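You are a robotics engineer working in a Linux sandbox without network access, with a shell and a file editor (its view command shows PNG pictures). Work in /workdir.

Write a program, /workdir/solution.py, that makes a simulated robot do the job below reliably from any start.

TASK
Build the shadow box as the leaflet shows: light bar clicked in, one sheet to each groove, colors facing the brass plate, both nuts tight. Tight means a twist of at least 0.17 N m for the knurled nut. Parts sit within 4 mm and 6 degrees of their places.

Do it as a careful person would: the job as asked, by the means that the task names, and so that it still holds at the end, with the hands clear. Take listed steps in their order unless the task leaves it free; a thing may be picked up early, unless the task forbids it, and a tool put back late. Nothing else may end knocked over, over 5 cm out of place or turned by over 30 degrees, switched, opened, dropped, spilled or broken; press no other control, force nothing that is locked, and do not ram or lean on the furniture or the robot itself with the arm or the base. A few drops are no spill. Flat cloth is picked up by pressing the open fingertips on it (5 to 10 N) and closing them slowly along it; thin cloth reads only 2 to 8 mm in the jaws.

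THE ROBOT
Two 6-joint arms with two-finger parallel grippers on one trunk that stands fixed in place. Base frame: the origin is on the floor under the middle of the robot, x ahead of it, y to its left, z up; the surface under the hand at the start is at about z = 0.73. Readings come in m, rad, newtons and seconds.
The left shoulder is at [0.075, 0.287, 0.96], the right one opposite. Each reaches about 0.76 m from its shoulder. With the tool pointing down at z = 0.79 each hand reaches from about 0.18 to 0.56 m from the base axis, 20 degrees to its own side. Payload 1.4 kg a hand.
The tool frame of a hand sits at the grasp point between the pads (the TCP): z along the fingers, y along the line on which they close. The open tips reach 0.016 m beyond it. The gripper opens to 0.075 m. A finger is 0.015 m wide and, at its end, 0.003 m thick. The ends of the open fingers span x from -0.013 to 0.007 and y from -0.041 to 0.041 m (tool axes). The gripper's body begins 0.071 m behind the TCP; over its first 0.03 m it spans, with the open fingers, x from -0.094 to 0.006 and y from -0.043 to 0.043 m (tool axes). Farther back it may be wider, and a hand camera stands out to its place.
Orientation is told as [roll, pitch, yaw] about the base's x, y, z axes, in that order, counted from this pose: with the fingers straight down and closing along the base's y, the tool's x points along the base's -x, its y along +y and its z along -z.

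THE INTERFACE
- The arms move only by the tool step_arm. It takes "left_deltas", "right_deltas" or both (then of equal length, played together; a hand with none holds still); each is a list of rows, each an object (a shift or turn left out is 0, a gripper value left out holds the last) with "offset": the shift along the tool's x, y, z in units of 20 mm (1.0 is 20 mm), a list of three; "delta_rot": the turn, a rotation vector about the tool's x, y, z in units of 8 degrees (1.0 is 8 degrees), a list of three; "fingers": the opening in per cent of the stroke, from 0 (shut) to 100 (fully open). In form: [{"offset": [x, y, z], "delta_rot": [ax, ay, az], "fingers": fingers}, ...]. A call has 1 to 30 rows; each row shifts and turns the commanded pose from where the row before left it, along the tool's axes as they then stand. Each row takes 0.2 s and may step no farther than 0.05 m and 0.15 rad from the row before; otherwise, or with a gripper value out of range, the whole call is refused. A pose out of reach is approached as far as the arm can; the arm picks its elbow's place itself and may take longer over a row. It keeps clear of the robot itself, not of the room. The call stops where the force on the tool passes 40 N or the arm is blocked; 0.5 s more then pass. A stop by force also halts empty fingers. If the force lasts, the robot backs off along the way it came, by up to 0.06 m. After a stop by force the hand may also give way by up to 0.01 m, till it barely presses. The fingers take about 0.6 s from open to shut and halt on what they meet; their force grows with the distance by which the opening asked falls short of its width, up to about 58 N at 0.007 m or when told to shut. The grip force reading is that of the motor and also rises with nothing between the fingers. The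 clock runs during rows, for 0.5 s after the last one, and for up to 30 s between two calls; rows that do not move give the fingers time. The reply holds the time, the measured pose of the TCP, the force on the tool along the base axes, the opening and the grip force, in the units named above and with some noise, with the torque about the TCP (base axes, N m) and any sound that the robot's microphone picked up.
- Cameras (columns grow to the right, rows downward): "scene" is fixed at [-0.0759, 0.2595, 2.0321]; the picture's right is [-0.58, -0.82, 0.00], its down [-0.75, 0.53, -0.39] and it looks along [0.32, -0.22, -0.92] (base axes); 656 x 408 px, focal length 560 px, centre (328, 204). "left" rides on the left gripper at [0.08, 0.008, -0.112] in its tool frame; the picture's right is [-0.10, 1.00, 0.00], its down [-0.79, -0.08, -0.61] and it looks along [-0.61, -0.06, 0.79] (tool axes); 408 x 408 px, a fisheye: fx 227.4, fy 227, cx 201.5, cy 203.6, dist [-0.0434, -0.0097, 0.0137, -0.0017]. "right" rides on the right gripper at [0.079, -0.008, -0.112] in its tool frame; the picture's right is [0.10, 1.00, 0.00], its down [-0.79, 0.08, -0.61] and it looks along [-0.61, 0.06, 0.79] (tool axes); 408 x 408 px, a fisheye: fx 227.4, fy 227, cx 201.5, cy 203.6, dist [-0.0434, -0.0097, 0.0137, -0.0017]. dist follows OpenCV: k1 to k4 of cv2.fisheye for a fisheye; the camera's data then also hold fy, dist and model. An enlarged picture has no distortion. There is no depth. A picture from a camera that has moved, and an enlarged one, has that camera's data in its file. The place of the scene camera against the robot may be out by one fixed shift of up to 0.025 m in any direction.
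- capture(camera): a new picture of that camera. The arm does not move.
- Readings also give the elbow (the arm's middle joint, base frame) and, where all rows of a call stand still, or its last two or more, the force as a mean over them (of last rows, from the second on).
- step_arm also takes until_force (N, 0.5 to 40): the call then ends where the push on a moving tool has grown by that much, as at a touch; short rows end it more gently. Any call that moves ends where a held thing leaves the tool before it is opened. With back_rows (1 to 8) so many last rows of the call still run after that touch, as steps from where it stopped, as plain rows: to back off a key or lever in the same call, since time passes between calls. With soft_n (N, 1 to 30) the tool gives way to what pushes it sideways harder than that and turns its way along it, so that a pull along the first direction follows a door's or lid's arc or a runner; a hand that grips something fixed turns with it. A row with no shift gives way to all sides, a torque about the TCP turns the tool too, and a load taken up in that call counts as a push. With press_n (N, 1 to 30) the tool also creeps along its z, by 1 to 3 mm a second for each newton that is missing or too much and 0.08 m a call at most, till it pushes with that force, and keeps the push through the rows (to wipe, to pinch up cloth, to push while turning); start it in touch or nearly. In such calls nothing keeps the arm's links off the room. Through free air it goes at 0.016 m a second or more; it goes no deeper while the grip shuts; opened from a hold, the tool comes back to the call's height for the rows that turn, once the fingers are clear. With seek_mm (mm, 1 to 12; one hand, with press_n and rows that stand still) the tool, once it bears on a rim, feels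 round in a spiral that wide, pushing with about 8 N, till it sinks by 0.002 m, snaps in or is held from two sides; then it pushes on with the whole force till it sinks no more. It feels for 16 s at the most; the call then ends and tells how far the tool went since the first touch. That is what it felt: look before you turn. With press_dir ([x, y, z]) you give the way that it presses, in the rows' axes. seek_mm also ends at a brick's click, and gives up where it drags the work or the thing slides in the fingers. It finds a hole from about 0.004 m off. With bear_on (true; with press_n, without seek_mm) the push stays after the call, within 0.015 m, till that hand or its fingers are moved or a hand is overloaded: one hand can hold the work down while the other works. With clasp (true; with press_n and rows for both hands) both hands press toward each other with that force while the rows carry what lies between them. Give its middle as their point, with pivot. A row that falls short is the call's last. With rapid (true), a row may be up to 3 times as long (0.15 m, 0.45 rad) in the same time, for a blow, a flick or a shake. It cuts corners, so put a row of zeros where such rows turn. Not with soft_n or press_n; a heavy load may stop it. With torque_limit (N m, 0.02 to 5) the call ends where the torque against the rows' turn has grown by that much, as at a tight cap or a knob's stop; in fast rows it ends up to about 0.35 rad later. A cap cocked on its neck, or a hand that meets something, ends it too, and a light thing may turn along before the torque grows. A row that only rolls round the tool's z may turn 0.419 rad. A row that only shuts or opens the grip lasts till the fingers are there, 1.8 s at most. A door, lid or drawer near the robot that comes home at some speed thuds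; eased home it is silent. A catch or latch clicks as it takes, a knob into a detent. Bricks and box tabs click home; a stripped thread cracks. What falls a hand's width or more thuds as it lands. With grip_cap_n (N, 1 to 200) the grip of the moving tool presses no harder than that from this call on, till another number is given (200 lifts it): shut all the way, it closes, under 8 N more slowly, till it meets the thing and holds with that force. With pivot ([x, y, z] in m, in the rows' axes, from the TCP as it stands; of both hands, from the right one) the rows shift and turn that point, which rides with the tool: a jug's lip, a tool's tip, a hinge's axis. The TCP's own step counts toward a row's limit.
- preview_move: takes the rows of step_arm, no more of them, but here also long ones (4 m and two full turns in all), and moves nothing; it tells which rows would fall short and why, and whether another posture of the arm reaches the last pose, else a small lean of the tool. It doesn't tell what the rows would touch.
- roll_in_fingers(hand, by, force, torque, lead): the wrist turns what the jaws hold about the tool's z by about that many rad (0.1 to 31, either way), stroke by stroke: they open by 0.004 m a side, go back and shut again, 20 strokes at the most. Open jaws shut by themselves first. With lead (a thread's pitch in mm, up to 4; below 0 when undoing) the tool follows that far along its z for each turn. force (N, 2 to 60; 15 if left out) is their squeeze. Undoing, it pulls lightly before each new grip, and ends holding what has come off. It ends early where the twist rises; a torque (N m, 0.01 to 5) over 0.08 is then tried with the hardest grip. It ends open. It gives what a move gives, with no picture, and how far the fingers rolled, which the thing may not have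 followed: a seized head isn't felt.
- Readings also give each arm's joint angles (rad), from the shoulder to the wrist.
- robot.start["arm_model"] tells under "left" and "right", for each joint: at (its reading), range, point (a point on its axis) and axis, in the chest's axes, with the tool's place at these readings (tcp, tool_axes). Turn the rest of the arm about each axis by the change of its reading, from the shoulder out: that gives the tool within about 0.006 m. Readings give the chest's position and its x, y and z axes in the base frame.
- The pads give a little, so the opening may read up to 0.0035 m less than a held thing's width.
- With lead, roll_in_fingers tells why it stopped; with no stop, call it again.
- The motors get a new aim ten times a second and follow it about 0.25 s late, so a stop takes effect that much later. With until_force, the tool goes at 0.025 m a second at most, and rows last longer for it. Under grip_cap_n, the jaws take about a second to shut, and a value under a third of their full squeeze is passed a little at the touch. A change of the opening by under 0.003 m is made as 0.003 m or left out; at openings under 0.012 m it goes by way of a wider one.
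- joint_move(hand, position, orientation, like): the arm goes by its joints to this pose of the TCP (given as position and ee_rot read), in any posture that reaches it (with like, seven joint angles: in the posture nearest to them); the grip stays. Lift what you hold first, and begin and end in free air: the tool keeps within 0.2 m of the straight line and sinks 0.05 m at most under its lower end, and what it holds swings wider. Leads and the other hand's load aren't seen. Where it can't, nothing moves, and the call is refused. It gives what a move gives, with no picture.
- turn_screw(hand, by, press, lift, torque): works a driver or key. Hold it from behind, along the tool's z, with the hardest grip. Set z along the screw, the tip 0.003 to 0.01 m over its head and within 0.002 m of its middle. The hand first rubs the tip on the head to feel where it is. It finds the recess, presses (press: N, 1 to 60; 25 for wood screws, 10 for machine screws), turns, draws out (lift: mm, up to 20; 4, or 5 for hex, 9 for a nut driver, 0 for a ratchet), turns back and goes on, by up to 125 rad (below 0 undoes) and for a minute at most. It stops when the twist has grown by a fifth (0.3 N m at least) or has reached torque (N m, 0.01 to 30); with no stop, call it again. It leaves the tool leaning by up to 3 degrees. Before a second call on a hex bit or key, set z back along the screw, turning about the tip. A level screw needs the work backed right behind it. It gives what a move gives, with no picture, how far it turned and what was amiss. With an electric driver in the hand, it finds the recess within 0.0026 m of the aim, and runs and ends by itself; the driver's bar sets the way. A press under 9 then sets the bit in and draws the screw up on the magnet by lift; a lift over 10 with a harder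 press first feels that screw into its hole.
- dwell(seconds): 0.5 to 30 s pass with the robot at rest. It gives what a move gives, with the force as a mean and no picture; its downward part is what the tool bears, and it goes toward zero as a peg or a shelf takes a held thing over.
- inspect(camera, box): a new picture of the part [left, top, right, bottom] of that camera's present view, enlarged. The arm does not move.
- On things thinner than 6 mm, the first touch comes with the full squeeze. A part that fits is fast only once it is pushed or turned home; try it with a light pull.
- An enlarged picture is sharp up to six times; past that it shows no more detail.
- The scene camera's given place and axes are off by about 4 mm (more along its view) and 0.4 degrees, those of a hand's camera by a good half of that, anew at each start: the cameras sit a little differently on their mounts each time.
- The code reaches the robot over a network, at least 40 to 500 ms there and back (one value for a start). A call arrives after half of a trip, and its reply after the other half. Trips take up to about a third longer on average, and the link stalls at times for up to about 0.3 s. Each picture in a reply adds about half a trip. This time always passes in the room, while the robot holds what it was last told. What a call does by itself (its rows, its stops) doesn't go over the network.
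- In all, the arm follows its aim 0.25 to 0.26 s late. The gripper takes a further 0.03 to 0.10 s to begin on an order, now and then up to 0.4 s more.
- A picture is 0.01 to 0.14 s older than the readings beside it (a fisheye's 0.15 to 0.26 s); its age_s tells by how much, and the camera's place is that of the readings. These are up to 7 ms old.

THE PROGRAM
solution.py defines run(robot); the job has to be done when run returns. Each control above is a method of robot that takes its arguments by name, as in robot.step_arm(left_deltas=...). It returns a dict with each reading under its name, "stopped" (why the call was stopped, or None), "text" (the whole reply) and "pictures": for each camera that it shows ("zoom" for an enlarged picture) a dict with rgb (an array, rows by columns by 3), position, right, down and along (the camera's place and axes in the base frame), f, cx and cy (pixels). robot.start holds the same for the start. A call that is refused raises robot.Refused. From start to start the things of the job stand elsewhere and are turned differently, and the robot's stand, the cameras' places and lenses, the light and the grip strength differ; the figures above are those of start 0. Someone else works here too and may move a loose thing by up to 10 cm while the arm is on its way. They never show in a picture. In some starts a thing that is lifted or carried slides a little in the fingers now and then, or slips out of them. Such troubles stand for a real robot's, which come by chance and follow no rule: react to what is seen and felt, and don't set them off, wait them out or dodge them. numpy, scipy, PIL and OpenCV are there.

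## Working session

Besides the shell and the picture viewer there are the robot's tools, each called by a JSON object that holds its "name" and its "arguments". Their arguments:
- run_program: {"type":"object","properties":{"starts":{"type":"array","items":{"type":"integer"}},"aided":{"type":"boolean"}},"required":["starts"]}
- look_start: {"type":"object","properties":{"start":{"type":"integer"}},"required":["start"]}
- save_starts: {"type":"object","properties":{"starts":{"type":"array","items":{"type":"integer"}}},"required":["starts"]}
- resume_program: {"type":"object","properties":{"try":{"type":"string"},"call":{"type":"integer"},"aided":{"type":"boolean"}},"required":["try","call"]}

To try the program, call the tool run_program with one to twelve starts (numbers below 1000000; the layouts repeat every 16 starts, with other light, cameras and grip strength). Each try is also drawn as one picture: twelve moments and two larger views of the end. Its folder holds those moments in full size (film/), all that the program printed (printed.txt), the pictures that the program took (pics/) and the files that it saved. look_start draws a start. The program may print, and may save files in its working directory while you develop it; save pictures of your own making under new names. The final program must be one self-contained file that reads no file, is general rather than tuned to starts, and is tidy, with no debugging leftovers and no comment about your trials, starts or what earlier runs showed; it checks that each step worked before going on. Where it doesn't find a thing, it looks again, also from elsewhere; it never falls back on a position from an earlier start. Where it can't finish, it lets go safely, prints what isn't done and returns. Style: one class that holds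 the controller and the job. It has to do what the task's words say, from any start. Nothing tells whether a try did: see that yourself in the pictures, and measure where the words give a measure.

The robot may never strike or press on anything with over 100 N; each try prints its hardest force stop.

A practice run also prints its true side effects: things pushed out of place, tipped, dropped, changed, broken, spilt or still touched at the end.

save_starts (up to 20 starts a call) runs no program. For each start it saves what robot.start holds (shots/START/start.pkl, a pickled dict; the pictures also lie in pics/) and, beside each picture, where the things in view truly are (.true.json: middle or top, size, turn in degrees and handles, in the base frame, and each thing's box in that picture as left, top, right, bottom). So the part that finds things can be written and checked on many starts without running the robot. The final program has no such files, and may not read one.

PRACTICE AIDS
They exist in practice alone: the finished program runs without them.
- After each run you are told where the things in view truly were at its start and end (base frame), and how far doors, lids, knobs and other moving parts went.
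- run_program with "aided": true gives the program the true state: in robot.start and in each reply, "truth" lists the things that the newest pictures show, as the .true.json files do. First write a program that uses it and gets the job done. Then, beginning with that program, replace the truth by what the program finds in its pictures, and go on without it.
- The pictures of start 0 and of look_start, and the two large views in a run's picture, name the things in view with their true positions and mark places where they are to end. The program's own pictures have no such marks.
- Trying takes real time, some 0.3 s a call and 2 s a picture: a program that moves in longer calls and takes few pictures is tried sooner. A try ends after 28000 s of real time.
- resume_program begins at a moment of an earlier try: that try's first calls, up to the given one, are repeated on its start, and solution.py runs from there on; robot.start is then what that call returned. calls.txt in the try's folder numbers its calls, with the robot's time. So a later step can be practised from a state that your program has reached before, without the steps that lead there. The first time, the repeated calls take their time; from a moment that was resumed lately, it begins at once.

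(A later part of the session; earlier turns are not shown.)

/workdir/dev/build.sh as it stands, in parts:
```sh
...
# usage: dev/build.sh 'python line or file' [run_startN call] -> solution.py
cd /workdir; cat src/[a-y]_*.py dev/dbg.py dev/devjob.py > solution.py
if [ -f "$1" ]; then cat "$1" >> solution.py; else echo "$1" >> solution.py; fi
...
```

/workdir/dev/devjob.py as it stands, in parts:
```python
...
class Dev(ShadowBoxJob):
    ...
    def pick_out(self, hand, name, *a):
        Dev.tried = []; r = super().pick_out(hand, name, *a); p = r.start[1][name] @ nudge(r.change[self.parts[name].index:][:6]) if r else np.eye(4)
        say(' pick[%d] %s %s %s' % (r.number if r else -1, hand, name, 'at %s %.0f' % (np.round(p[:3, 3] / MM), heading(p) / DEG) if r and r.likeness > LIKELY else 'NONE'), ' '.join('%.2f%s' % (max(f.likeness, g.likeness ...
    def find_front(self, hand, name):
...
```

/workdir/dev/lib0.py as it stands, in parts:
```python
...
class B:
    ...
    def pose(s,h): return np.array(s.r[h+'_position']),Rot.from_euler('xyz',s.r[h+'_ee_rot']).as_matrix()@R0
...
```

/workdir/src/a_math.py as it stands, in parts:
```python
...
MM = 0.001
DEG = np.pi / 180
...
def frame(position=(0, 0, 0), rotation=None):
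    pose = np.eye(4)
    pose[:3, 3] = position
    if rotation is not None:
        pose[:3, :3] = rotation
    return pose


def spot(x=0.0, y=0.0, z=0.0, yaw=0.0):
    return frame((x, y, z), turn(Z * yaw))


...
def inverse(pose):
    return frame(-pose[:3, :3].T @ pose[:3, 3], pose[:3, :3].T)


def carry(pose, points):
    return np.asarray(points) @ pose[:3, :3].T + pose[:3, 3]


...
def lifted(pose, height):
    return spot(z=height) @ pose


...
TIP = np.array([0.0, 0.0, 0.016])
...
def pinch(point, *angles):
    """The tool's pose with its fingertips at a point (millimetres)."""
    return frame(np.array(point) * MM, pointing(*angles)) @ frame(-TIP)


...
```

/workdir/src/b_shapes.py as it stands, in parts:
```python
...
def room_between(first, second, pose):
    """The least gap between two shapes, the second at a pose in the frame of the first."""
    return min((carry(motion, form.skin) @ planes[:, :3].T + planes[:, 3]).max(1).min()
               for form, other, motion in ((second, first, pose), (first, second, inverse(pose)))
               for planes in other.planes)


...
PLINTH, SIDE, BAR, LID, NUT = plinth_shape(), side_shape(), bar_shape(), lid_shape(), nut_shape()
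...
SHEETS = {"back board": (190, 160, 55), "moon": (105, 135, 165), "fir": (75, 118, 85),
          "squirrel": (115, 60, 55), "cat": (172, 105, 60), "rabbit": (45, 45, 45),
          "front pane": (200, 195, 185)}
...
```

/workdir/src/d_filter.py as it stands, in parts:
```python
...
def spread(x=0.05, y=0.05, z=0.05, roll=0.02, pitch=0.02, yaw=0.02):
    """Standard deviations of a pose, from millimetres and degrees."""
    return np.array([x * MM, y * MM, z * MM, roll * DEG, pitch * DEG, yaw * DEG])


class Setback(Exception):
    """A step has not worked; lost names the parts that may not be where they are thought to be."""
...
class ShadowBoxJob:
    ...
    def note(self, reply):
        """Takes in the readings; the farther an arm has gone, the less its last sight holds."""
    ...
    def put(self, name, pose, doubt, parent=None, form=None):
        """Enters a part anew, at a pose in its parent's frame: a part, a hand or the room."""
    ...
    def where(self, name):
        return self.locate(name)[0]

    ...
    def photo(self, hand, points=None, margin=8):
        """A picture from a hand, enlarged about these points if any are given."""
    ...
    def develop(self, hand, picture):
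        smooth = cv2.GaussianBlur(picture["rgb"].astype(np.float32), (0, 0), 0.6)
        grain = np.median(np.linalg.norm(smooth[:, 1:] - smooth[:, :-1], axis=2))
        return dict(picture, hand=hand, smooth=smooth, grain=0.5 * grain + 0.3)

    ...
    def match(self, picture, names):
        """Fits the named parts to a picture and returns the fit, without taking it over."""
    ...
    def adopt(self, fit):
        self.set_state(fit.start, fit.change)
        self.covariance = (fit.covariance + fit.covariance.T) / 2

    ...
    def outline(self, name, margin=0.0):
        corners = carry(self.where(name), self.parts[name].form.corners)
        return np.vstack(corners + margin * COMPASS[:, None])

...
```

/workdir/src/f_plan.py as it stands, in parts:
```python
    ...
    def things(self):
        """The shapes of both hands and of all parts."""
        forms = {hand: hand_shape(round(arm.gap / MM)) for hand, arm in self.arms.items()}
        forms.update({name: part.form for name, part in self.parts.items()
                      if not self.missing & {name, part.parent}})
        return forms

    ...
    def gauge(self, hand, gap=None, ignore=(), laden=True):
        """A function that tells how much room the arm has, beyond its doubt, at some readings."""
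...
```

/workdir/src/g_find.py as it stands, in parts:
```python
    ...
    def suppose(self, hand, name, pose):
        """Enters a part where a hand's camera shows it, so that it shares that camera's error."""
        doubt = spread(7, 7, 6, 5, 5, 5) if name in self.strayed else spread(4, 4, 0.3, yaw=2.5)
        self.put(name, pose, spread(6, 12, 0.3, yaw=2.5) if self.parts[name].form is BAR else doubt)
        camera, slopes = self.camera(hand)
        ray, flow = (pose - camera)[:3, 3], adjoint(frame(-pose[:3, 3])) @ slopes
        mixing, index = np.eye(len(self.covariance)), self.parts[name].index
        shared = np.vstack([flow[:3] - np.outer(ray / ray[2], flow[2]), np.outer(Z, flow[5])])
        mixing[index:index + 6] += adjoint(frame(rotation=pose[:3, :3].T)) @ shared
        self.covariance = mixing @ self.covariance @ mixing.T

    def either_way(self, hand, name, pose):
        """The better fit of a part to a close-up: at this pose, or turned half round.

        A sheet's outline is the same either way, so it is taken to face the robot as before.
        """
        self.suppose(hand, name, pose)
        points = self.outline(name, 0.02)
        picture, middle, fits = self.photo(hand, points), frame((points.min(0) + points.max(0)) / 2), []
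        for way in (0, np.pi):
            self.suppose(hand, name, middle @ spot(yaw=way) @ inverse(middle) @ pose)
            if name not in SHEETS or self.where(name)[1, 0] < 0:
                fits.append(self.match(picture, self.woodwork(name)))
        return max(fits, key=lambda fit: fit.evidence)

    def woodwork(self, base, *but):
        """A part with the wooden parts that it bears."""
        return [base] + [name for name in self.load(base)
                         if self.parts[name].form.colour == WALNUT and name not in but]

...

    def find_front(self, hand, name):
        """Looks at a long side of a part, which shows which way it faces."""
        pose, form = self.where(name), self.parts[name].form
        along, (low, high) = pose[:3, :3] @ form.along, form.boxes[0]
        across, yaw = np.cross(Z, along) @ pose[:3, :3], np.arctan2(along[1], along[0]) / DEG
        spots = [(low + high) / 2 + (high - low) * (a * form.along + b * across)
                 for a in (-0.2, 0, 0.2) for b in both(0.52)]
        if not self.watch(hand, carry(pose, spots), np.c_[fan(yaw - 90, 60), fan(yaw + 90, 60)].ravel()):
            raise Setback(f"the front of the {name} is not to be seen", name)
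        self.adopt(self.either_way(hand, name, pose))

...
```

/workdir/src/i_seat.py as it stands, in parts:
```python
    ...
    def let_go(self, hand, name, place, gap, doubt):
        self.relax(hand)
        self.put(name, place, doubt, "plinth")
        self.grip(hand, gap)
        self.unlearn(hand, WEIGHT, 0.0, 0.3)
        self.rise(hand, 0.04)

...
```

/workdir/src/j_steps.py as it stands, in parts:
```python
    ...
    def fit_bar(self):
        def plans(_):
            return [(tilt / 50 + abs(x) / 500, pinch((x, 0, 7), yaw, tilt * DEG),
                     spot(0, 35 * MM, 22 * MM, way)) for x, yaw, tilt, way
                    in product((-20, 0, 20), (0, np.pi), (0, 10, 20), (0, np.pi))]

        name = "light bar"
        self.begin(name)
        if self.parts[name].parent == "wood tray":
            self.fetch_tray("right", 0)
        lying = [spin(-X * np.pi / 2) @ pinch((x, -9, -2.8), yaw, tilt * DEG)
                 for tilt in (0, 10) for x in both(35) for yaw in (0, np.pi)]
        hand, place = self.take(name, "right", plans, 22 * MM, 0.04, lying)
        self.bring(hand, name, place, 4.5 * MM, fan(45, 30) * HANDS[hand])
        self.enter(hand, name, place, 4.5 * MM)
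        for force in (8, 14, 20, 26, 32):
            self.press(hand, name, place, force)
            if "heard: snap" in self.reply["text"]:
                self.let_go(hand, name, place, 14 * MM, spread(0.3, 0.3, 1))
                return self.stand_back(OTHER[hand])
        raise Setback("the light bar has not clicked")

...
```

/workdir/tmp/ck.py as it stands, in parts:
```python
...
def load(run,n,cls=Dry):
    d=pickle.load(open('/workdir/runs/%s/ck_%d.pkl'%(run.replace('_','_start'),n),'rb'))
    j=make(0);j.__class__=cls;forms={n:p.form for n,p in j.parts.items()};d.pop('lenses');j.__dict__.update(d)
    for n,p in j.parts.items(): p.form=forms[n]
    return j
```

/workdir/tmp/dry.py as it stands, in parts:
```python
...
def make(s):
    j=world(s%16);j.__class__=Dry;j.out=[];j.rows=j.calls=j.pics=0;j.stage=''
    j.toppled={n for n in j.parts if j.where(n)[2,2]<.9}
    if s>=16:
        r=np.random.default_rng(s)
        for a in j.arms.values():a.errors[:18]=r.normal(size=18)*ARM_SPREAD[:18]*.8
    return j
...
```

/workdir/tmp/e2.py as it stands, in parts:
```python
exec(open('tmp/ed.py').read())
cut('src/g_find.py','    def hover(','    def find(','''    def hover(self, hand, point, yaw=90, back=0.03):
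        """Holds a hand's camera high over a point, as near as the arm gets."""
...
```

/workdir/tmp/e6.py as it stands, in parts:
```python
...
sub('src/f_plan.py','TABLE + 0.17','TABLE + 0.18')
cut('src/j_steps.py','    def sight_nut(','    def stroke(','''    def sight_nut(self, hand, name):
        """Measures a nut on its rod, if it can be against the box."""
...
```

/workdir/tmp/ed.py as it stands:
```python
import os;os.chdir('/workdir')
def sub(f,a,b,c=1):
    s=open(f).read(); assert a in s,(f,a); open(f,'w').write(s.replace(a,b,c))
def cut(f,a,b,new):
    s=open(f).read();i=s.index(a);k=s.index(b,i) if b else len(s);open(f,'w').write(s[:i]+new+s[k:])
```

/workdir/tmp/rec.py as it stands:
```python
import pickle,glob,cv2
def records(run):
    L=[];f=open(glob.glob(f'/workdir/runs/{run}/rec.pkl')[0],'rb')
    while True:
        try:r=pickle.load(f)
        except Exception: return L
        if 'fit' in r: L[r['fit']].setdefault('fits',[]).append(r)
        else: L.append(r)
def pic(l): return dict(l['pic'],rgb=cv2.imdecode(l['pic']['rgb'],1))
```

View /workdir/tmp/m.png

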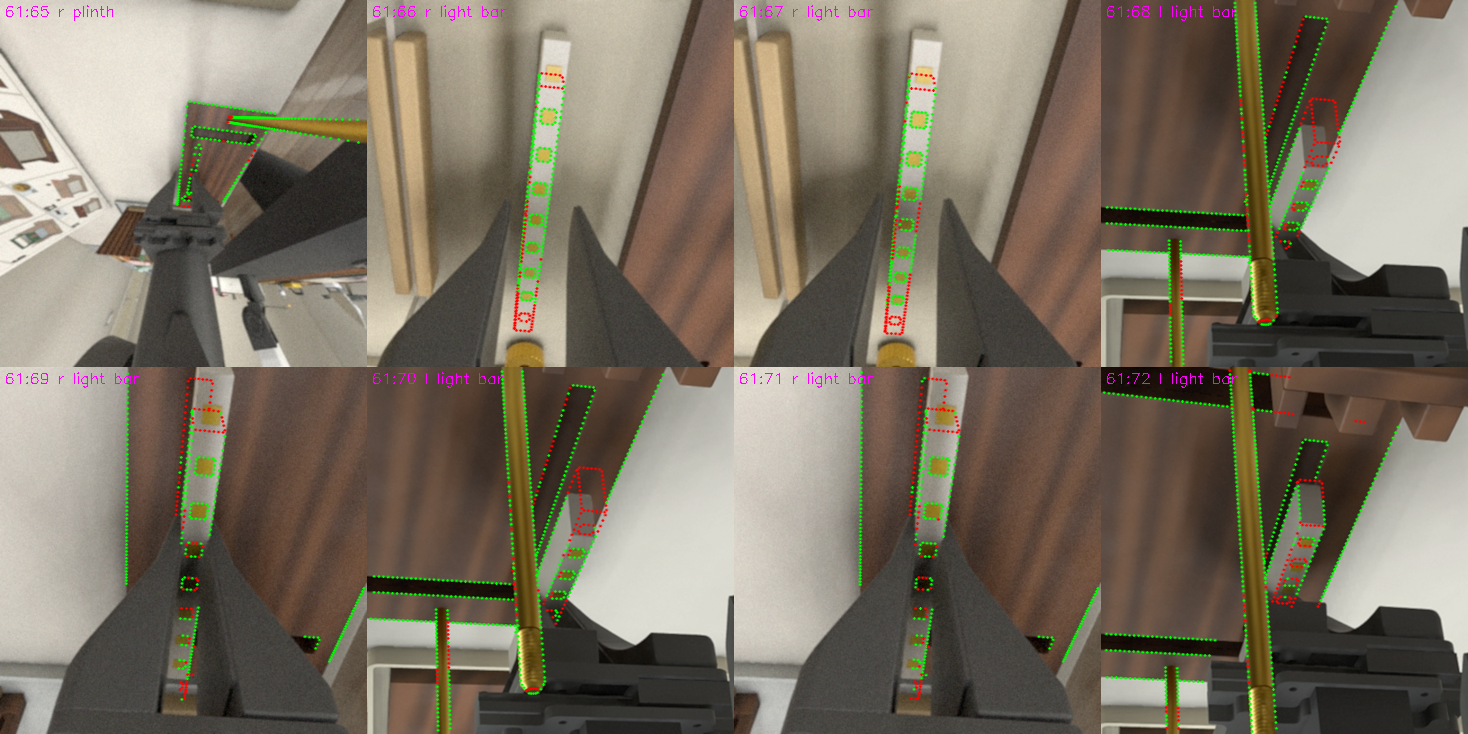

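```bash
cd /workdir && grep "pick.*light bar" runs/053_start*/log.txt | cut -c10-150; awk '/move#159/{p=1} p{print; n++} n>50{exit}' runs/053_start61/log.txt | cut -c1-170 | grep -v "model off"
```

```text
start49/log.txt: pick[41] right light bar at [ 430. -309.  735.] -91 0.33 0.00 0.07 0.00 0.18 0.00 0.22 0.00 0.00 0.80 0.22 ev 93/93
start50/log.txt: pick[31] right light bar at [ 381. -352.  735.] -87 0.79 ev 94/31
start51/log.txt: pick[32] right light bar at [ 426. -358.  735.] -89 0.77 ev 90/89
start52/log.txt: pick[31] right light bar at [ 509. -300.  735.] 90 0.82 ev 36/102
start53/log.txt: pick[35] right light bar at [ 389. -404.  735.] 90 0.49 0.00 0.16 0.81 0.24 ev 68/101
start54/log.txt: pick[29] right light bar at [ 422. -304.  735.] 91 0.78 ev 90/91
start55/log.txt: pick[46] right light bar at [ 434. -407.  735.] 90 0.47 0.25 0.30 0.34 0.25 0.00 0.22 0.69 0.23 0.25 0.24 0.00 0.25 0.37 0.0
start56/log.txt: pick[36] right light bar at [ 375. -348.  735.] -89 0.42 0.64 0.20 0.26 0.24 0.75 0.19 ev 91/91
start58/log.txt: pick[43] right light bar at [ 472. -355.  735.] -90 0.46 0.16 0.26 0.22 0.26 0.25 0.00 0.34 0.00 0.00 0.00 0.25 0.78 0.34 ev
start59/log.txt: pick[40] right light bar at [ 473. -258.  735.] 89 0.48 0.33 0.18 0.16 0.24 0.33 0.00 0.25 0.25 0.81 0.25 ev 100/101
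start61/log.txt: pick[41] right light bar at [ 433. -383.  735.] 91 0.46 0.23 0.25 0.41 0.28 0.00 0.19 0.00 0.21 0.65 0.10 0.24 0.00 0.64 0.1
start62/log.txt: pick[30] right light bar at [ 372. -288.  735.] -89 0.78 ev 91/91
 move#159 right rows 1 at [323 -86 776] lag [-0.4  0.   2.7 -0.2 -0.4  0.1] F [-0.1  0.  -0.6] Tz 0.02 gap 7.9
   off light bar [-0.1  0.2  2.7] [-0.44  0.23  0.08]
 move#160 right rows 3 at [323 -85 774] lag [-0.9  0.7  0.4  0.1 -0.3 -0. ] F [-1.4  0.1 16.4] Tz 0.00 gap 7.9
   off light bar [0.8 0.8 0.4] [-0.28 -0.12 -0.03]
 move#161 right rows 1 at [323 -86 776] lag [-0.5 -0.   2.4 -0.2 -0.4  0. ] F [1.  0.3 1. ] Tz 0.06 gap 7.9
   off light bar [-0.1  0.3  2.4] [-0.43  0.23  0.02]
 move#162 right rows 3 at [323 -86 774] lag [-1.  -0.1 -0.2 -0.1 -0.2  0. ] F [-0.4  0.4 23.3] Tz -0.03 gap 7.9
   off light bar [-0.1  0.9 -0.2] [-0.21  0.11  0.03]
 move#163 right rows 1 at [323 -87 776] lag [-0.2 -0.5  2.3 -0.3 -0.4 -0.1] F [-0.3 -0.5 -0.1] Tz 0.01 gap 7.9
   off light bar [-0.6 -0.   2.3] [-0.43  0.35 -0.1 ]
 move#164 right rows 3 at [323 -86 773] lag [-1.1 -0.3 -0.8 -0.  -0.3 -0.1] F [-2.2 -1.4 28.5] Tz -0.03 gap 7.9
   off light bar [-0.2  0.9 -0.8] [-0.32 -0.   -0.09]
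!! light bar: the light bar has not clicked @fit_bar
== before recovery (): checkpoint 165 t=216 cpu=24
 move#166 left rows 1 at [274  75 923] lag [ 0.9  0.6  0.1  0.  -0.   0.2] F [ 0.9 -0.3  0.8] Tz 0.01 gap 74.9
 move#167 right rows 1 at [323 -86 776] lag [ 0.9  0.3  2.8 -0.3 -0.4  0.1] F [-1.4 -0.8  1.9] Tz 0.05 gap 7.9
   truth#168 light bar [326 -81 912 -92   0]
 move#168 right rows 17 at [323 -87 925] lag [-0.1 -1.2 -0.5  0.1 -0.1 -0.1] F [-0.3 -0.8 -1.4] Tz 0.01 gap 7.9
 move#169 left rows 7 at [276  74 955] lag [ 2.5 -0.8  1.5 -0.4 -0.5  0.1] F [-0.2 -0.7 -1.2] Tz 0.01 gap 74.9
 move#170 left rows 22 at [ 211  440 1020] lag [-0.2  0.3 -0.3 -0.2  0.2  0.2] F [ 1.2  0.  -0.1] Tz 0.01 gap 74.9
   truth#171 light bar [328 -81 802 -92   0]
 move#171 right rows 24 at [324 -85 815] lag [ 0.2  0.7  1.2 -0.1 -0.4  0.1] F [ 1.7  0.6 -0.4] Tz 0.02 gap 7.9
 grip left 75.0 -> 74.9 (0 N)
 watch left False 40
 see[78] right q0.75 n392 s1.3 light bar [-0.2 -0.1  0.2] [-0.23  0.17 -0.  ]; plinth [-1.3 -0.9 -0.1] [ 0.   -0.04  0.08] 0.76/212 0.77/180
      rel [-0.8 -1.3 41. ] [-0.6   0.22  0.04]
   truth#174 light bar [326 -80 773 -92   1]
 move#174 right rows 7 at [323 -85 786] lag [ 0.1 -0.2 -0.3 -0.1  0.2 -0. ] F [-1.1 -0.1  0.4] Tz -0.01 gap 7.9
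 see[79] right q0.71/0.71/0.71/0.71 n372 s0.6 light bar [-0. -0.  0.] [-0.23  0.03 -0.01]; plinth [ 0.2  0.2 -0.1] [-0.01 -0.01 -0.02] 0.72/211 0.77/161
      rel [-0.   0.1 12.3] [-0.04  0.14 -0.04]
   truth#176 light bar [326 -80 767 -92   1]
 move#176 right rows 4 at [324 -86 780] lag [ 0.1 -0.5 -0.6 -0.3  0.1 -0. ] F [-1.1 -0.2  0.7] Tz 0.01 gap 7.9
   off light bar [-0.5 -0.1 -0.6] [ 0.08  0.26 -0.04]
 move#177 right rows 8 at [324 -85 776] lag [ 0.4 -0.1  4.6 -0.3 -0.  -0. ] F [-0.8 -0.4  3.7] Tz 0.01 gap 7.9
   off light bar [-0.2 -0.5  2. ] [-0.03  0.26 -0.04]
 move#178 right rows 1 at [324 -86 777] lag [ 0.7 -0.4  3.3 -0.1 -0.  -0.2] F [ 1.1  0.5 -0.6] Tz 0.00 gap 7.9
   off light bar [-0.5 -0.8  3.2] [-0.04  0.15 -0.15]
 move#179 right rows 3 at [324 -85 775] lag [ 0.4 -0.1  1.7 -0.1 -0.1  0.1] F [0.2 0.4 7. ] Tz -0.02 gap 7.9
   off light bar [-0.2 -0.5  1.7] [-0.1   0.1   0.08]
 move#180 right rows 1 at [324 -86 777] lag [ 0.9 -0.3  3.6 -0.2 -0.1 -0. ] F [ 0.8  1.2 -0.2] Tz 0.00 gap 7.9
   off light bar [-0.4 -1.   3.6] [-0.15  0.16 -0.04]
 move#181 right rows 3 at [324 -86 775] lag [ 0.7 -0.5  1.3  0.  -0.2 -0. ] F [-1.3 -0.5 10.2] Tz 0.02 gap 7.9
   off light bar [-0.5 -0.8  1.3] [-0.16 -0.01 -0.04]
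 move#182 right rows 1 at [324 -86 777] lag [ 0.6 -1.   3.2 -0.1 -0.2 -0. ] F [0.2 0.2 0.2] Tz 0.00 gap 7.9
   off light bar [-1.1 -0.7  3.2] [-0.21  0.11 -0.04]
 move#183 right rows 3 at [324 -85 774] lag [ 0.1 -0.   0.9  0.  -0.2  0.2] F [ 0.   0.2 17.6] Tz -0.02 gap 7.9
   off light bar [-0.  -0.2  0.9] [-0.15 -0.    0.25]
 move#184 right rows 1 at [324 -85 777] lag [ 0.7  0.1  3.3 -0.1 -0.2  0.2] F [ 0.9  0.7 -0.1] Tz -0.03 gap 7.9
   off light bar [ 0.1 -0.8  3.3] [-0.21  0.12  0.24]
 move#185 right rows 3 at [324 -86 774] lag [ 0.3 -0.4  0.4  0.  -0.   0.1] F [-1.9 -0.4 22.9] Tz -0.02 gap 7.9
```

```bash
cd /workdir && python3 tmp/w.py 4 0.9 053_61=76:83
```

```text
(no output)
```

View /workdir/tmp/m.png

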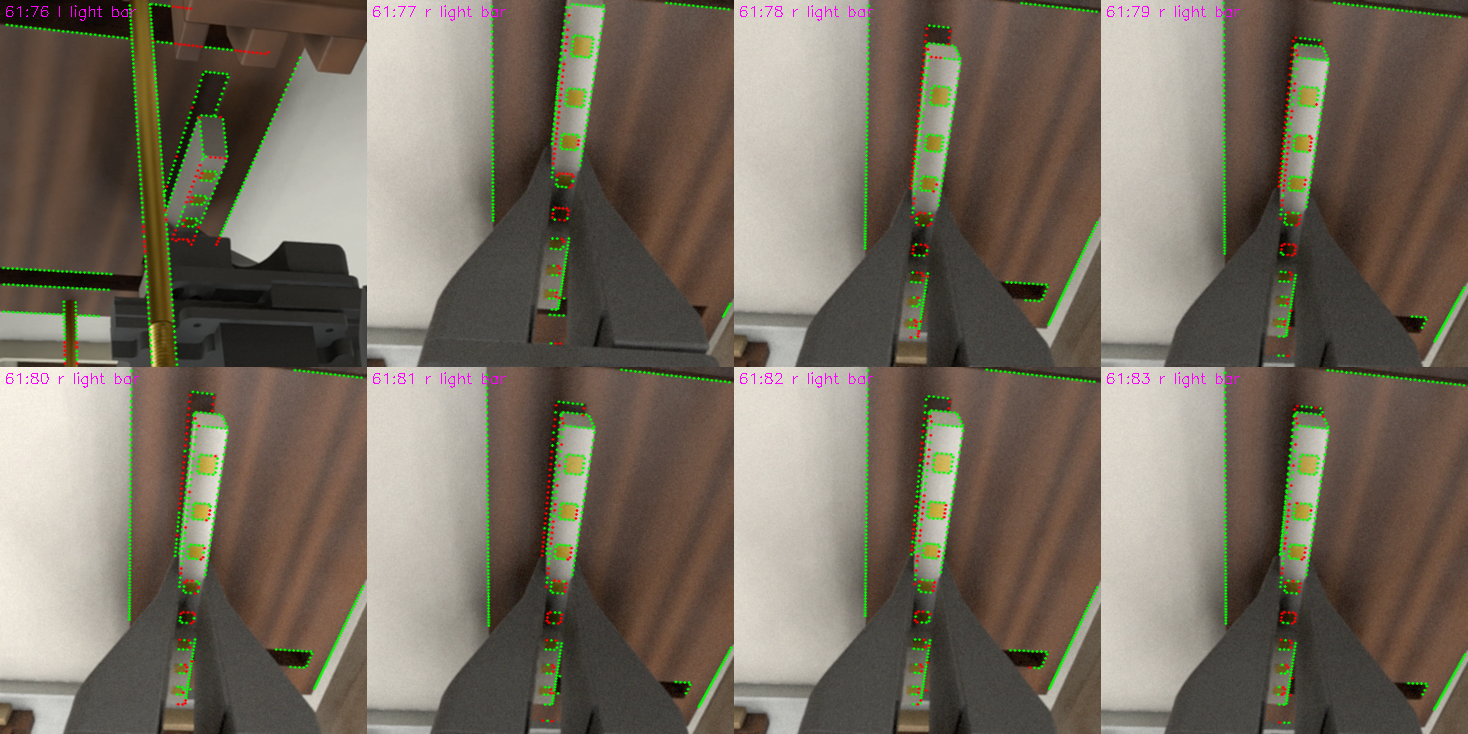

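```bash
cd /workdir && sed -n 160,166p runs/053_start61/calls.txt | cut -c1-400; cat tmp/rec.py | head -30; for s in 49 50 51 52 53 54 55 56 58 59 62; do echo "-- $s"; grep -B3 -A2 "heard: snap" runs/053_start$s/log.txt | grep -v "^ grip" | cut -c1-140 | sed -n 2,6p; done
```

```text
160 210.6 s step_arm
161 211.7 s step_arm
162 213.1 s step_arm
163 214.2 s step_arm
164 215.6 s step_arm
165 215.7 s capture
166 216.9 s step_arm
import pickle,glob,cv2
def records(run):
    L=[];f=open(glob.glob(f'/workdir/runs/{run}/rec.pkl')[0],'rb')
    while True:
        try:r=pickle.load(f)
        except Exception: return L
        if 'fit' in r: L[r['fit']].setdefault('fits',[]).append(r)
        else: L.append(r)
def pic(l): return dict(l['pic'],rgb=cv2.imdecode(l['pic']['rgb'],1))
-- 49
 move#151 right rows 1 at [322 -20 778] lag [-0.1 -0.5  3.6  0.1 -0.  -0.2] F [-0.4 -0.3 -0.1] Tz 0.02 gap 7.8
   off light bar [ 0.5 -0.1  3.7] [ 0.04  0.08 -0.17]
   #152 step_arm: heard: snap
 move#152 right rows 3 at [321 -20 774] lag [-0.9 -0.3 -0.4  0.1  0.1 -0.2] F [-2.   0.2  9.5] Tz -0.04 gap 7.8
   off light bar [ 0.3 -0.9 -0.3] [-0.13  0.13 -0.17]
-- 50
 move#162 right rows 1 at [322 -50 777] lag [ 1.  -0.2  1.8  0.  -0.1 -0.2] F [-1.2 -0.1 -0.9] Tz -0.05 gap 7.8
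   off light bar [0.2 1.1 1.8] [ 0.15  0.02 -0.16]
   #163 step_arm: heard: snap
   truth#163 light bar [321 -36 762 -92   0]
 move#163 right rows 3 at [321 -50 775] lag [ 0.  -0.  -0.6  0.2  0.1 -0.2] F [-0.7 -0.5  9.5] Tz 0.02 gap 7.8
-- 51
 move#177 right rows 1 at [319 -62 776] lag [ 0.8 -0.7  2.4  0.   0.  -0.1] F [ 0.3  0.8 -0.4] Tz 0.02 gap 7.8
   off light bar [0.7 0.9 2.4] [-0.01  0.05 -0.07]
   #178 step_arm: heard: snap
 move#178 right rows 3 at [318 -61 773] lag [-0.7  0.2 -0.5  0.4  0.2 -0. ] F [1.5 2.6 8.8] Tz -0.05 gap 7.8
   off light bar [-0.4 -0.8 -0.3] [-0.18  0.44 -0.01]
-- 52
 move#138 right rows 1 at [389 -26 777] lag [-0.1 -1.2  2.2 -0.1 -0.1  0. ] F [-1.6 -1.  -0.2] Tz -0.01 gap 7.8
   off light bar [-1.3  0.1  2.2] [-0.09  0.12  0.05]
   #139 step_arm: heard: snap
 move#139 right rows 3 at [388 -25 774] lag [-1.3 -0.1 -0.7  0.4  0.1  0.3] F [ 0.2  0.5 16.7] Tz 0.05 gap 7.8
   off light bar [ 0.1  1.4 -0.6] [ 0.06 -0.43  0.26]
-- 53
 move#123 right rows 1 at [ 320 -107  778] lag [ 0.1 -0.4  2.1  0.2  0.   0.1] F [ 0.8  1.1 -0.9] Tz -0.02 gap 7.8
   off light bar [-0.3 -0.1  2.2] [-0.   -0.23  0.09]
   #124 step_arm: heard: snap
 move#124 right rows 3 at [ 319 -106  776] lag [-0.5  0.2 -0.2  0.5  0.1  0.2] F [2.1 0.  8.6] Tz -0.02 gap 7.8
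   off light bar [0.4 0.7 0. ] [ 0.1  -0.51  0.22]
-- 54
 move#118 right rows 1 at [322 -23 777] lag [0.5 0.5 2.7 0.2 0.1 0.1] F [ 1.5  0.6 -1.4] Tz 0.00 gap 7.8
   off light bar [ 0.6 -0.4  2.7] [ 0.08 -0.23  0.12]
   #119 step_arm: heard: snap
 move#119 right rows 3 at [320 -23 772] lag [-1.3  1.  -2.   0.5  0.5  0.2] F [2.4 0.8 7.4] Tz -0.04 gap 7.8
   off light bar [ 1.2  1.6 -1.8] [ 0.49 -0.52  0.23]
-- 55
 move#184 right rows 1 at [314 -98 777] lag [ 0.2 -0.3  2.1  0.1  0.  -0.1] F [ 1.3  0.4 -0.5] Tz 0.03 gap 7.8
   off light bar [-0.3 -0.2  2.1] [ 0.02 -0.07 -0.07]
   #185 step_arm: heard: snap
 move#185 right rows 3 at [314 -98 774] lag [ 0.3 -0.2 -0.6  0.4  0.1 -0.2] F [ 1.2  0.6 10.5] Tz 0.04 gap 7.8
   off light bar [ 0.  -0.3 -0.4] [ 0.1  -0.37 -0.18]
-- 56
 move#172 right rows 1 at [320 -45 775] lag [-0.6 -0.7  1.9  0.1 -0.2  0.2] F [-0.3  0.1 -0.3] Tz 0.02 gap 8.0
   off light bar [ 0.7 -0.6  1.9] [0.15 0.09 0.22]
   #173 step_arm: heard: snap
 move#173 right rows 3 at [319 -45 772] lag [-1.3 -0.1 -1.1  0.1  0.2  0.2] F [-1.4  0.6  7.9] Tz -0.03 gap 8.0
   off light bar [ 0.2 -1.5 -1.1] [-0.25  0.07  0.23]
-- 58
 move#226 right rows 1 at [354 -57 776] lag [ 0.8 -0.7  2.6  0.  -0.3 -0. ] F [ 1.3  1.6 -0.8] Tz 0.01 gap 8.0
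   off light bar [0.7 0.9 2.6] [ 0.27  0.02 -0.01]
   #227 step_arm: heard: snap
 move#227 right rows 3 at [353 -57 773] lag [-0.4 -0.5 -0.9  0.2 -0.1 -0. ] F [ 0.3  0.2 10.3] Tz 0.01 gap 8.0
   off light bar [ 0.5 -0.4 -0.8] [ 0.06  0.2  -0.01]
-- 59
 move#186 right rows 1 at [353   3 778] lag [ 0.5 -0.1  3.6 -0.1 -0.1 -0. ] F [ 0.9  0.3 -1.5] Tz 0.00 gap 7.8
   off light bar [-0.2 -0.5  3.6] [-0.1   0.14  0.  ]
   #187 step_arm: heard: snap
 move#187 right rows 3 at [353   3 774] lag [-0.4  0.2 -0.3  0.1 -0.1  0.1] F [1.8 0.3 5.4] Tz 0.02 gap 7.8
   off light bar [ 0.3  0.5 -0.3] [-0.06 -0.09  0.06]
-- 62
 move#117 right rows 1 at [317 -21 777] lag [ 0.2 -0.4  2.4  0.  -0.  -0. ] F [ 0.7  0.4 -0.4] Tz 0.00 gap 7.8
   off light bar [0.3 0.2 2.5] [ 0.05  0.03 -0.  ]
   #118 step_arm: heard: snap
 move#118 right rows 3 at [316 -20 773] lag [-0.7  0.3 -1.1  0.3  0.1  0.1] F [0.7 0.3 8.7] Tz -0.01 gap 7.8
   off light bar [-0.4 -0.8 -1. ] [-0.07  0.25  0.11]
```

```bash
cd /workdir && cat tmp/ck.py; cat > tmp/t1.py <<'EOF'
import sys;sys.path.insert(0,'tmp')
from ck import *
for run,n in (('053_start61',165),):
    j=load(run,n);h='right'
    T=inverse(j.where('plinth'))@j.where(h)
    print(np.round(T[:3,:3],3),np.round(T[:3,3]/MM,1),'tip',np.round(carry(T,TIP)/MM,1))
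    print('bar in tool',np.round(j.parts['light bar'].pose[:3,3]/MM,1))
    for s in (-99,99): print('rod top in tool',np.round(carry(inverse(T),np.array([s,0,167])*MM)/MM,1))
    print(j.gauge(h,laden=False)(j.arms[h].joints))
    for o in j.things():
        if o!=h and o!='light bar': 
            r=room_between(j.things()[h],j.things()[o],inverse(j.where(h))@j.where(o))/MM
            if r<40: print(o,r)
EOF
python3 tmp/t1.py; ls runs/053_start61/film
```

```text
import sys;sys.path.insert(0,'tmp')
from dry import *
def load(run,n,cls=Dry):
    d=pickle.load(open('/workdir/runs/%s/ck_%d.pkl'%(run.replace('_','_start'),n),'rb'))
    j=make(0);j.__class__=cls;forms={n:p.form for n,p in j.parts.items()};d.pop('lenses');j.__dict__.update(d)
    for n,p in j.parts.items(): p.form=forms[n]
    return j
00_0s.png
01_23s.png
02_47s.png
03_72s.png
04_101s.png
05_125s.png
06_156s.png
07_198s.png
08_244s.png
09_288s.png
10_330s.png
11_387s.pngTraceback (most recent call last):
  File "/workdir/tmp/t1.py", line 4, in <module>
    j=load(run,n);h='right'
  File "/workdir/tmp/ck.py", line 4, in load
    d=pickle.load(open('/workdir/runs/%s/ck_%d.pkl'%(run.replace('_','_start'),n),'rb'))
                  ~~~~^^^^^^^^^^^^^^^^^^^^^^^^^^^^^^^^^^^^^^^^^^^^^^^^^^^^^^^^^^^^^^^^^
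FileNotFoundError: [Errno 2] No such file or directory: '/workdir/runs/053_startstart61/ck_165.pkl'
```

```bash
cd /workdir && sed -i "s/053_start61/053_61/" tmp/t1.py && python3 tmp/t1.py; python3 - <<'EOF'
import cv2,numpy as np
ims=[cv2.imread('/workdir/runs/053_start61/film/'+n) for n in ('08_244s.png','09_288s.png')]
print(ims[0].shape);cv2.imwrite('/workdir/tmp/m.png',np.hstack(ims))
EOF
```

```text
[[ 1.   -0.   -0.  ]
 [-0.   -1.   -0.01]
 [-0.    0.01 -1.  ]] [ 5.6 34.5 43. ] tip [ 5.5 34.3 27. ]
bar in tool [-5.3  0.2 21.8]
rod top in tool [-104.9   35.9 -123.3]
rod top in tool [  93.1   35.4 -124. ]
-0.005441691382480449
plinth 0.898036440037709
left side 18.952294217511525
(400, 640, 3)
```

View /workdir/tmp/m.png

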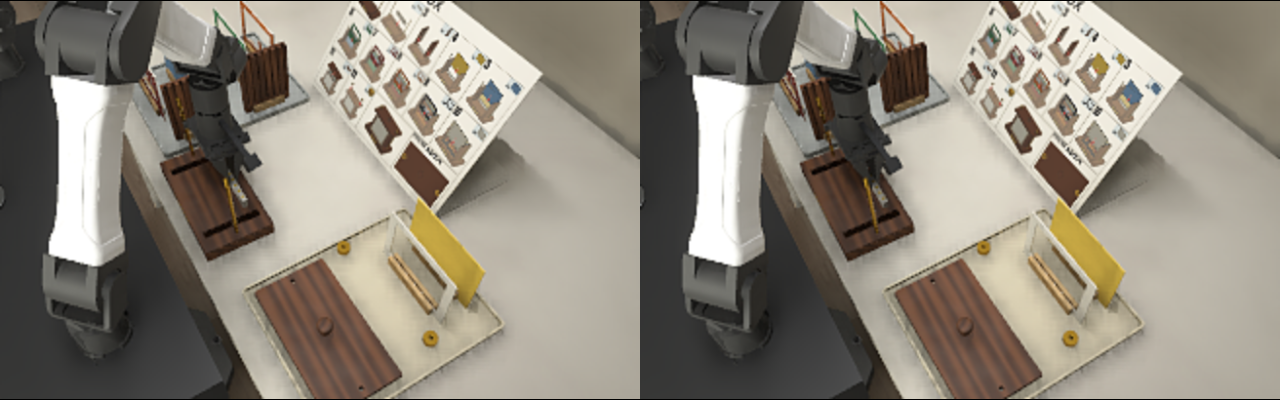

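```bash
cd /workdir && ls tmp/*.py | tr '\n' ' '; cat tmp/feas.py | head -30; cat > tmp/rp.py <<'EOF'
import sys;sys.path.insert(0,'/workdir/tmp')
from dry import *
from rec import *
_j=None
def restore(l,cls=ShadowBoxJob):
    global _j
    if _j is None: _j=make(0)
    j=_j;j.__class__=cls;s=l['state']
    for h,a in j.arms.items():
        a.mount=s['mount'][h];a.joints=None
    j.note(l['r'])
    for h,a in j.arms.items(): a.errors=s['errors'][h].copy()
    forms={n:p.form for n,p in j.parts.items()}
    for n,(i,p,par) in s['parts'].items(): j.parts[n]=SimpleNamespace(index=i,pose=p.copy(),parent=par,form=forms[n])
    j.covariance=s['cov'].astype(float);j.missing=set(s['missing']);j.strayed=set();j.furniture=s['furniture']
    return j,j.develop(l['cam'],pic(l))
EOF
cat > tmp/t1.py <<'EOF'
from rp import *
for s in (49,53,55,56,58,59,61):
    L=records('053_start%d'%s)
    ls=[(i,l) for i,l in enumerate(L) if l['tag']=='parts' and l.get('fits') and list(l['fits'][0]['names'])==['light bar']][:4]
    for i,l in ls:
        out=[]
        j,p=restore(l);pose=j.where('light bar')
        if pose[2,2]<.9: continue
        t=[t for t in l['truth'] if t['name']=='light bar']
        for d in ((4,12),(6,12),(12,4),(12,8),(16,8)):
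            j,p=restore(l);put=j.put
            j.put=lambda n,pose,doubt: put(n,pose,spread(*d,.3,yaw=2.5))
            j.suppose(l['cam'],'light bar',pose);del j.put
            f=j.match(p,['light bar']);c=f.change[j.parts['light bar'].index:][:2]/MM
            out.append('%.2f(%3.0f,%3.0f)'%(f.likeness,*c))
        print(s,i,*out,flush=True)
EOF
cd tmp && python3 t1.py
```

```text
tmp/ck.py tmp/dbr.py tmp/dry.py tmp/e1.py tmp/e2.py tmp/e3.py tmp/e4.py tmp/e5.py tmp/e6.py tmp/ed.py tmp/f1.py tmp/f2.py tmp/f3.py tmp/fall.py tmp/feas.py tmp/feas2.py tmp/feas3.py tmp/fing.py tmp/fing2.py tmp/h.py tmp/ht.py tmp/k.py tmp/lf.py tmp/lg.py tmp/mont.py tmp/mv.py tmp/oc.py tmp/rb.py tmp/rec.py tmp/s1.py tmp/s2.py tmp/s3.py tmp/sd.py tmp/sl.py tmp/steps.py tmp/sv.py tmp/sv2.py tmp/t1.py tmp/t2.py tmp/t3.py tmp/t4.py tmp/t5.py tmp/t6.py tmp/t7.py tmp/tab.py tmp/v.py tmp/w.py import sys;sys.path.insert(0,'dev')
from off import *
def truth(s):
    th={}
    for c in ['scene','left','right']:
        for t in json.load(open(f'/workdir/shots/{s}/pics/000_{c}.true.json'))['things']: th[(t['name'],tuple(t['centre']))]=t
    return list(th.values())
def world(s):
    j=ShadowBoxJob(SimpleNamespace(start=pickle.load(open(f'/workdir/shots/{s}/start.pkl','rb'))))
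    seed_truth(j,truth(s))
    for h,sd in HANDS.items(): j.arms[h].joints=solve(h,frame((0.21, 0.44 * sd, 1.02), pointing(40 * DEG * sd, 10 * DEG)))
    return j
def pin(tip,yaw,tilt,lean=0): return frame(np.array(tip)*MM,pointing(yaw*DEG,tilt*DEG,lean*DEG))@frame(-TIP)
def rep(j,hand,name,params,stations,gap,pref=lambda p:0,ign=()):
    opts=[(pref(p),[s@pin(*p) for s in stations]) for p in params]
    t=time.time();k,c=j.best_pose(hand,opts,gap,ignore=[name,*ign]);cl=j.gauge(hand,gap,[name,*ign])
    qs=[j.joints_for(hand,p) for p in opts[k][1]]
    return '%s %s c%.2f room %s cl %s'%(name,params[k],c,[round(joint_room(q)/DEG) for q in qs],[round(cl(q)/MM) for q in qs])
if __name__=='__main__':
  for s in map(int,sys.argv[1:]):
    j=world(s);tx=(j.where('paper tray')[0,3]+j.where('wood tray')[0,3])/2;my=(j.where('paper tray')[1,3]+j.where('wood tray')[1,3])/2
    PL=spot(max(.27,tx-.11),my,TABLE,-np.pi/2);j.put('plinth',PL,spread());print('---',s,PL[:2,3])
    j.put('side0',PL@spot(-.07825,0,.008),spread());j.put('side1',PL@spot(.07825,0,.008,np.pi),spread())
    for k,n in enumerate('back moon fir squirrel cat rabbit front'.split()):
        hand='right' if n in('back','front') else 'left'
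        G=PL@spot(0,(3-k)*.014,.0255);W=j.where(n)
        params=[((x,0,100),0 if hand=='right' else 180,t,l) for x in(-30,-15,0,15,30) for t in(0,10,15,20,25,30,35,40) for l in (0,)]
        params=[(a,180 if hand=='right' else 0,c,d) for a,b,c,d in params]
        print(rep(j,hand,n,params,[W,lifted(W,.03),lifted(G,.122),G],.007,lambda p:abs(p[0][0])*.002))
        j.put(n,G,spread())Traceback (most recent call last):
  File "/workdir/tmp/t1.py", line 1, in <module>
    from rp import *
  File "/workdir/tmp/rp.py", line 2, in <module>
    from dry import *
  File "/workdir/tmp/dry.py", line 2, in <module>
    from feas import *
  File "/workdir/tmp/feas.py", line 2, in <module>
    from off import *
ModuleNotFoundError: No module named 'off'
```

```bash
cd /workdir && python3 tmp/t1.py
```

```text
49 32 0.46( -3, 25) 0.46( -7, 25) 0.17( -1, 16) 0.45( -7, 25) 0.66(-13, 25)
49 33 0.00(  0,  0) 0.00(  0,  0) 0.00(  0,  0) 0.00(  0,  0) 0.00(  0,  0)
49 35 0.00(  0,  0) 0.00(  0,  0) 0.00(  0,  0) 0.00(  0,  0) 0.00(  0,  0)
53 32 0.49( -4, 21) 0.45( -8, 22) 0.19( -0, 13) 0.45( -8, 22) 0.44(-19, 22)
53 33 0.00(  0,  0) 0.00(  0,  0) 0.00(  0,  0) 0.00(  0,  0) 0.00(  0,  0)
53 35 0.66(  1,  0) 0.81( 15,  0) 0.81( 15,  0) 0.81( 15,  0) 0.81( 15,  0)
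55 31 0.81(  1, 24) 0.34( -6, 24) 0.19(  3, 16) 0.34( -7, 24) 0.34( -7, 25)
55 32 0.25(  0, -1) 0.25(  0, -1) 0.08( 24, -0) 0.19(  0,  1) 0.12( -0,  0)
55 34 0.34(  1,-19) 0.35(  2,-19) 0.26( -0, -5) 0.35(  3,-19) 0.34(  1,-19)
56 31 0.70( -1, 24) 0.43( -6, 24) 0.20( -0, 16) 0.45(-10, 24) 0.45(-10, 24)
56 32 0.64(  3, -0) 0.64(  3, -0) 0.57(-12,  0) 0.57(-12,  0) 0.75( 17, -1)
56 34 0.25( -0,  2) 0.18(  0,  2) 0.18(  1,  2) 0.19( -1,  2) 0.20( 26,  2)
58 31 0.46( -2, 24) 0.46( -6, 24) 0.15( -7, 16) 0.65(-12, 25) 0.65(-12, 25)
58 32 0.16(  0,  2) 0.16(  0,  2) 0.16(  0,  2) 0.26( -1,  1) 0.00(  0,  0)
58 34 0.21(  1,-14) 0.21(  1,-14) 0.27(  1,  1) 0.24(  1,-13) 0.21(  1,-13)
59 31 0.48( -6, 25) 0.48( -6, 25) 0.19( -1, 16) 0.34( -8, 25) 0.34( -8, 25)
59 32 0.33( -1,  1) 0.33( -1,  1) 0.33( -1,  1) 0.33( -1,  1) 0.33( -1,  1)
59 34 0.12(  1,-18) 0.16(  1,-16) 0.14( 17,-13) 0.49( 20,-17) 0.46( 21,-17)
61 32 0.75(  1, 24) 0.46( -4, 24) 0.18(  6, 15) 0.46( -4, 24) 0.32( -7, 24)
61 33 0.23( -0, -2) 0.23( -0, -2) 0.23( -0, -2) 0.23( -0, -2) 0.23( -0, -2)
61 35 0.41( -1,-19) 0.41(  1,-19) 0.24(  1,  1) 0.41(  1,-19) 0.41(  1,-19)
```

```bash
cd /workdir && cat > tmp/e1.py <<'EOF'
exec(open('/workdir/tmp/ed.py').read())
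sub('src/g_find.py','spread(6, 12, 0.3, yaw=2.5)','spread(2.5, 12, 0.3, yaw=2.5)')
cut('src/g_find.py','    def either_way','    def woodwork','''    def either_way(self, hand, name, pose):
        """The better fit of a part to a close-up: at this pose, or turned half round.

        A sheet's outline is the same either way, so it is taken to face the robot as before.
        The bar's lamps repeat, so the bar is tried at several places along its length.
        """
        self.suppose(hand, name, pose)
        points, fits = self.outline(name, 0.02), []
        picture, middle = self.photo(hand, points), frame((points.min(0) + points.max(0)) / 2)
        shifts = np.arange(-20, 21, 5) * MM if self.parts[name].form is BAR else [0]
        for way, shift in product((0, np.pi), shifts):
            self.suppose(hand, name, middle @ spot(yaw=way) @ inverse(middle) @ pose @ spot(shift))
            if name not in SHEETS or self.where(name)[1, 0] < 0:
                fits.append(self.match(picture, self.woodwork(name)))
        return max(fits, key=lambda fit: fit.evidence)

''')
sub('src/j_steps.py','pinch((x, 0, 7), yaw, tilt * DEG),\n                     spot(0, 35','pinch((x, 0, 9), yaw, tilt * DEG),\n                     spot(0, 35')
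sub('src/j_steps.py','''        raise Setback("the light bar has not clicked")''','''        self.let_go(hand, name, lifted(place, 2 * MM), 14 * MM, spread(0.5, 0.5, 1))
        raise Setback("the light bar has not clicked")''')
sub('dev/devjob.py',"""' '.join('%.2f%s' % (max(f.likeness, g.likeness), 'c%.2f' % f.colour if hasattr(f, 'colour') else '') for f, g in zip(self.tried[::2], self.tried[1::2])), *['ev %.0f/%.0f' % (f.evidence, g.evidence) for f, g in zip(self.tried[::2], self.tried[1::2]) if r is f or r is g])""","""*['%.2f' % f.likeness for f in self.bests], 'ev %.0f' % r.evidence if r else '')""")
sub('dev/devjob.py',"Dev.tried = []; r = super().pick_out","Dev.tried = []; Dev.bests = []; r = super().pick_out")
sub('dev/devjob.py',"    def find_front(self","    bests = []\n    def either_way(self, *a): f = super().either_way(*a); self.bests.append(f); return f\n    def find_front(self")
EOF
python3 tmp/e1.py; cat > tmp/t1.py <<'EOF'
from rp import *
for s in (49,50,51,52,53,54,55,56,58,59,61,62):
    L=records('053_start%d'%s)
    ls=[(i,l) for i,l in enumerate(L) if l['tag']=='parts' and l.get('fits') and list(l['fits'][0]['names'])==['light bar']][:5]
    out=[];t0=time.process_time()
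    for i,l in ls:
        j,p=restore(l);pose=j.where('light bar');j.photo=lambda *a:p
        f=j.either_way(l['cam'],'light bar',pose);j.adopt(f);q=inverse(j.where('wood tray'))@j.where('light bar')
        out.append('%.2f%s(%3.0f,%3.0f)'%(f.likeness,'U' if pose[2,2]>.9 else 'L',*q[:2,3]/MM))
    print(s,*out,'%.1fs'%(time.process_time()-t0),flush=True)
EOF
python3 tmp/t1.py
```

```text
49 0.79U(  2, 25) 0.00U(-27, 96) 0.02L(-46,100) 0.00U( -9, 98) 0.24L(  1, 48) 5.6s
50 0.80U(  1, 22) 1.9s
51 0.77U(  2, 23) 2.0s
52 0.82U(  1, 24) 2.5s
53 0.81U(  1, 22) 0.00U(-70, 95) 0.15L(-35, 97) 0.81U(  1, 22) 0.24L( -1, 44) 8.2s
54 0.78U(  0, 24) 2.0s
55 0.81U(  1, 24) 0.25U(-14,104) 0.24L(-30,110) 0.36U( 18,124) 0.24L(-26, 92) 7.3s
56 0.70U( -1, 24) 0.75U( -1, 25) 0.22L( -2, 48) 0.25U(-71,101) 0.25L( -4,108) 9.6s
58 0.78U(  3, 24) 0.25U(-38,109) 0.25L(-35,116) 0.48U( -2,125) 0.25L(-18, 98) 6.9s
59 0.81U( -1, 25) 0.33U(  8,108) 0.22L( 22, 97) 0.31U(  8,108) 0.24L(-29,115) 7.7s
61 0.75U(  1, 24) 0.24U(-29,104) 0.23L(-41,111) 0.42U(  7,124) 0.20L( 22, 99) 7.8s
62 0.78U( -0, 25) 2.5s
```

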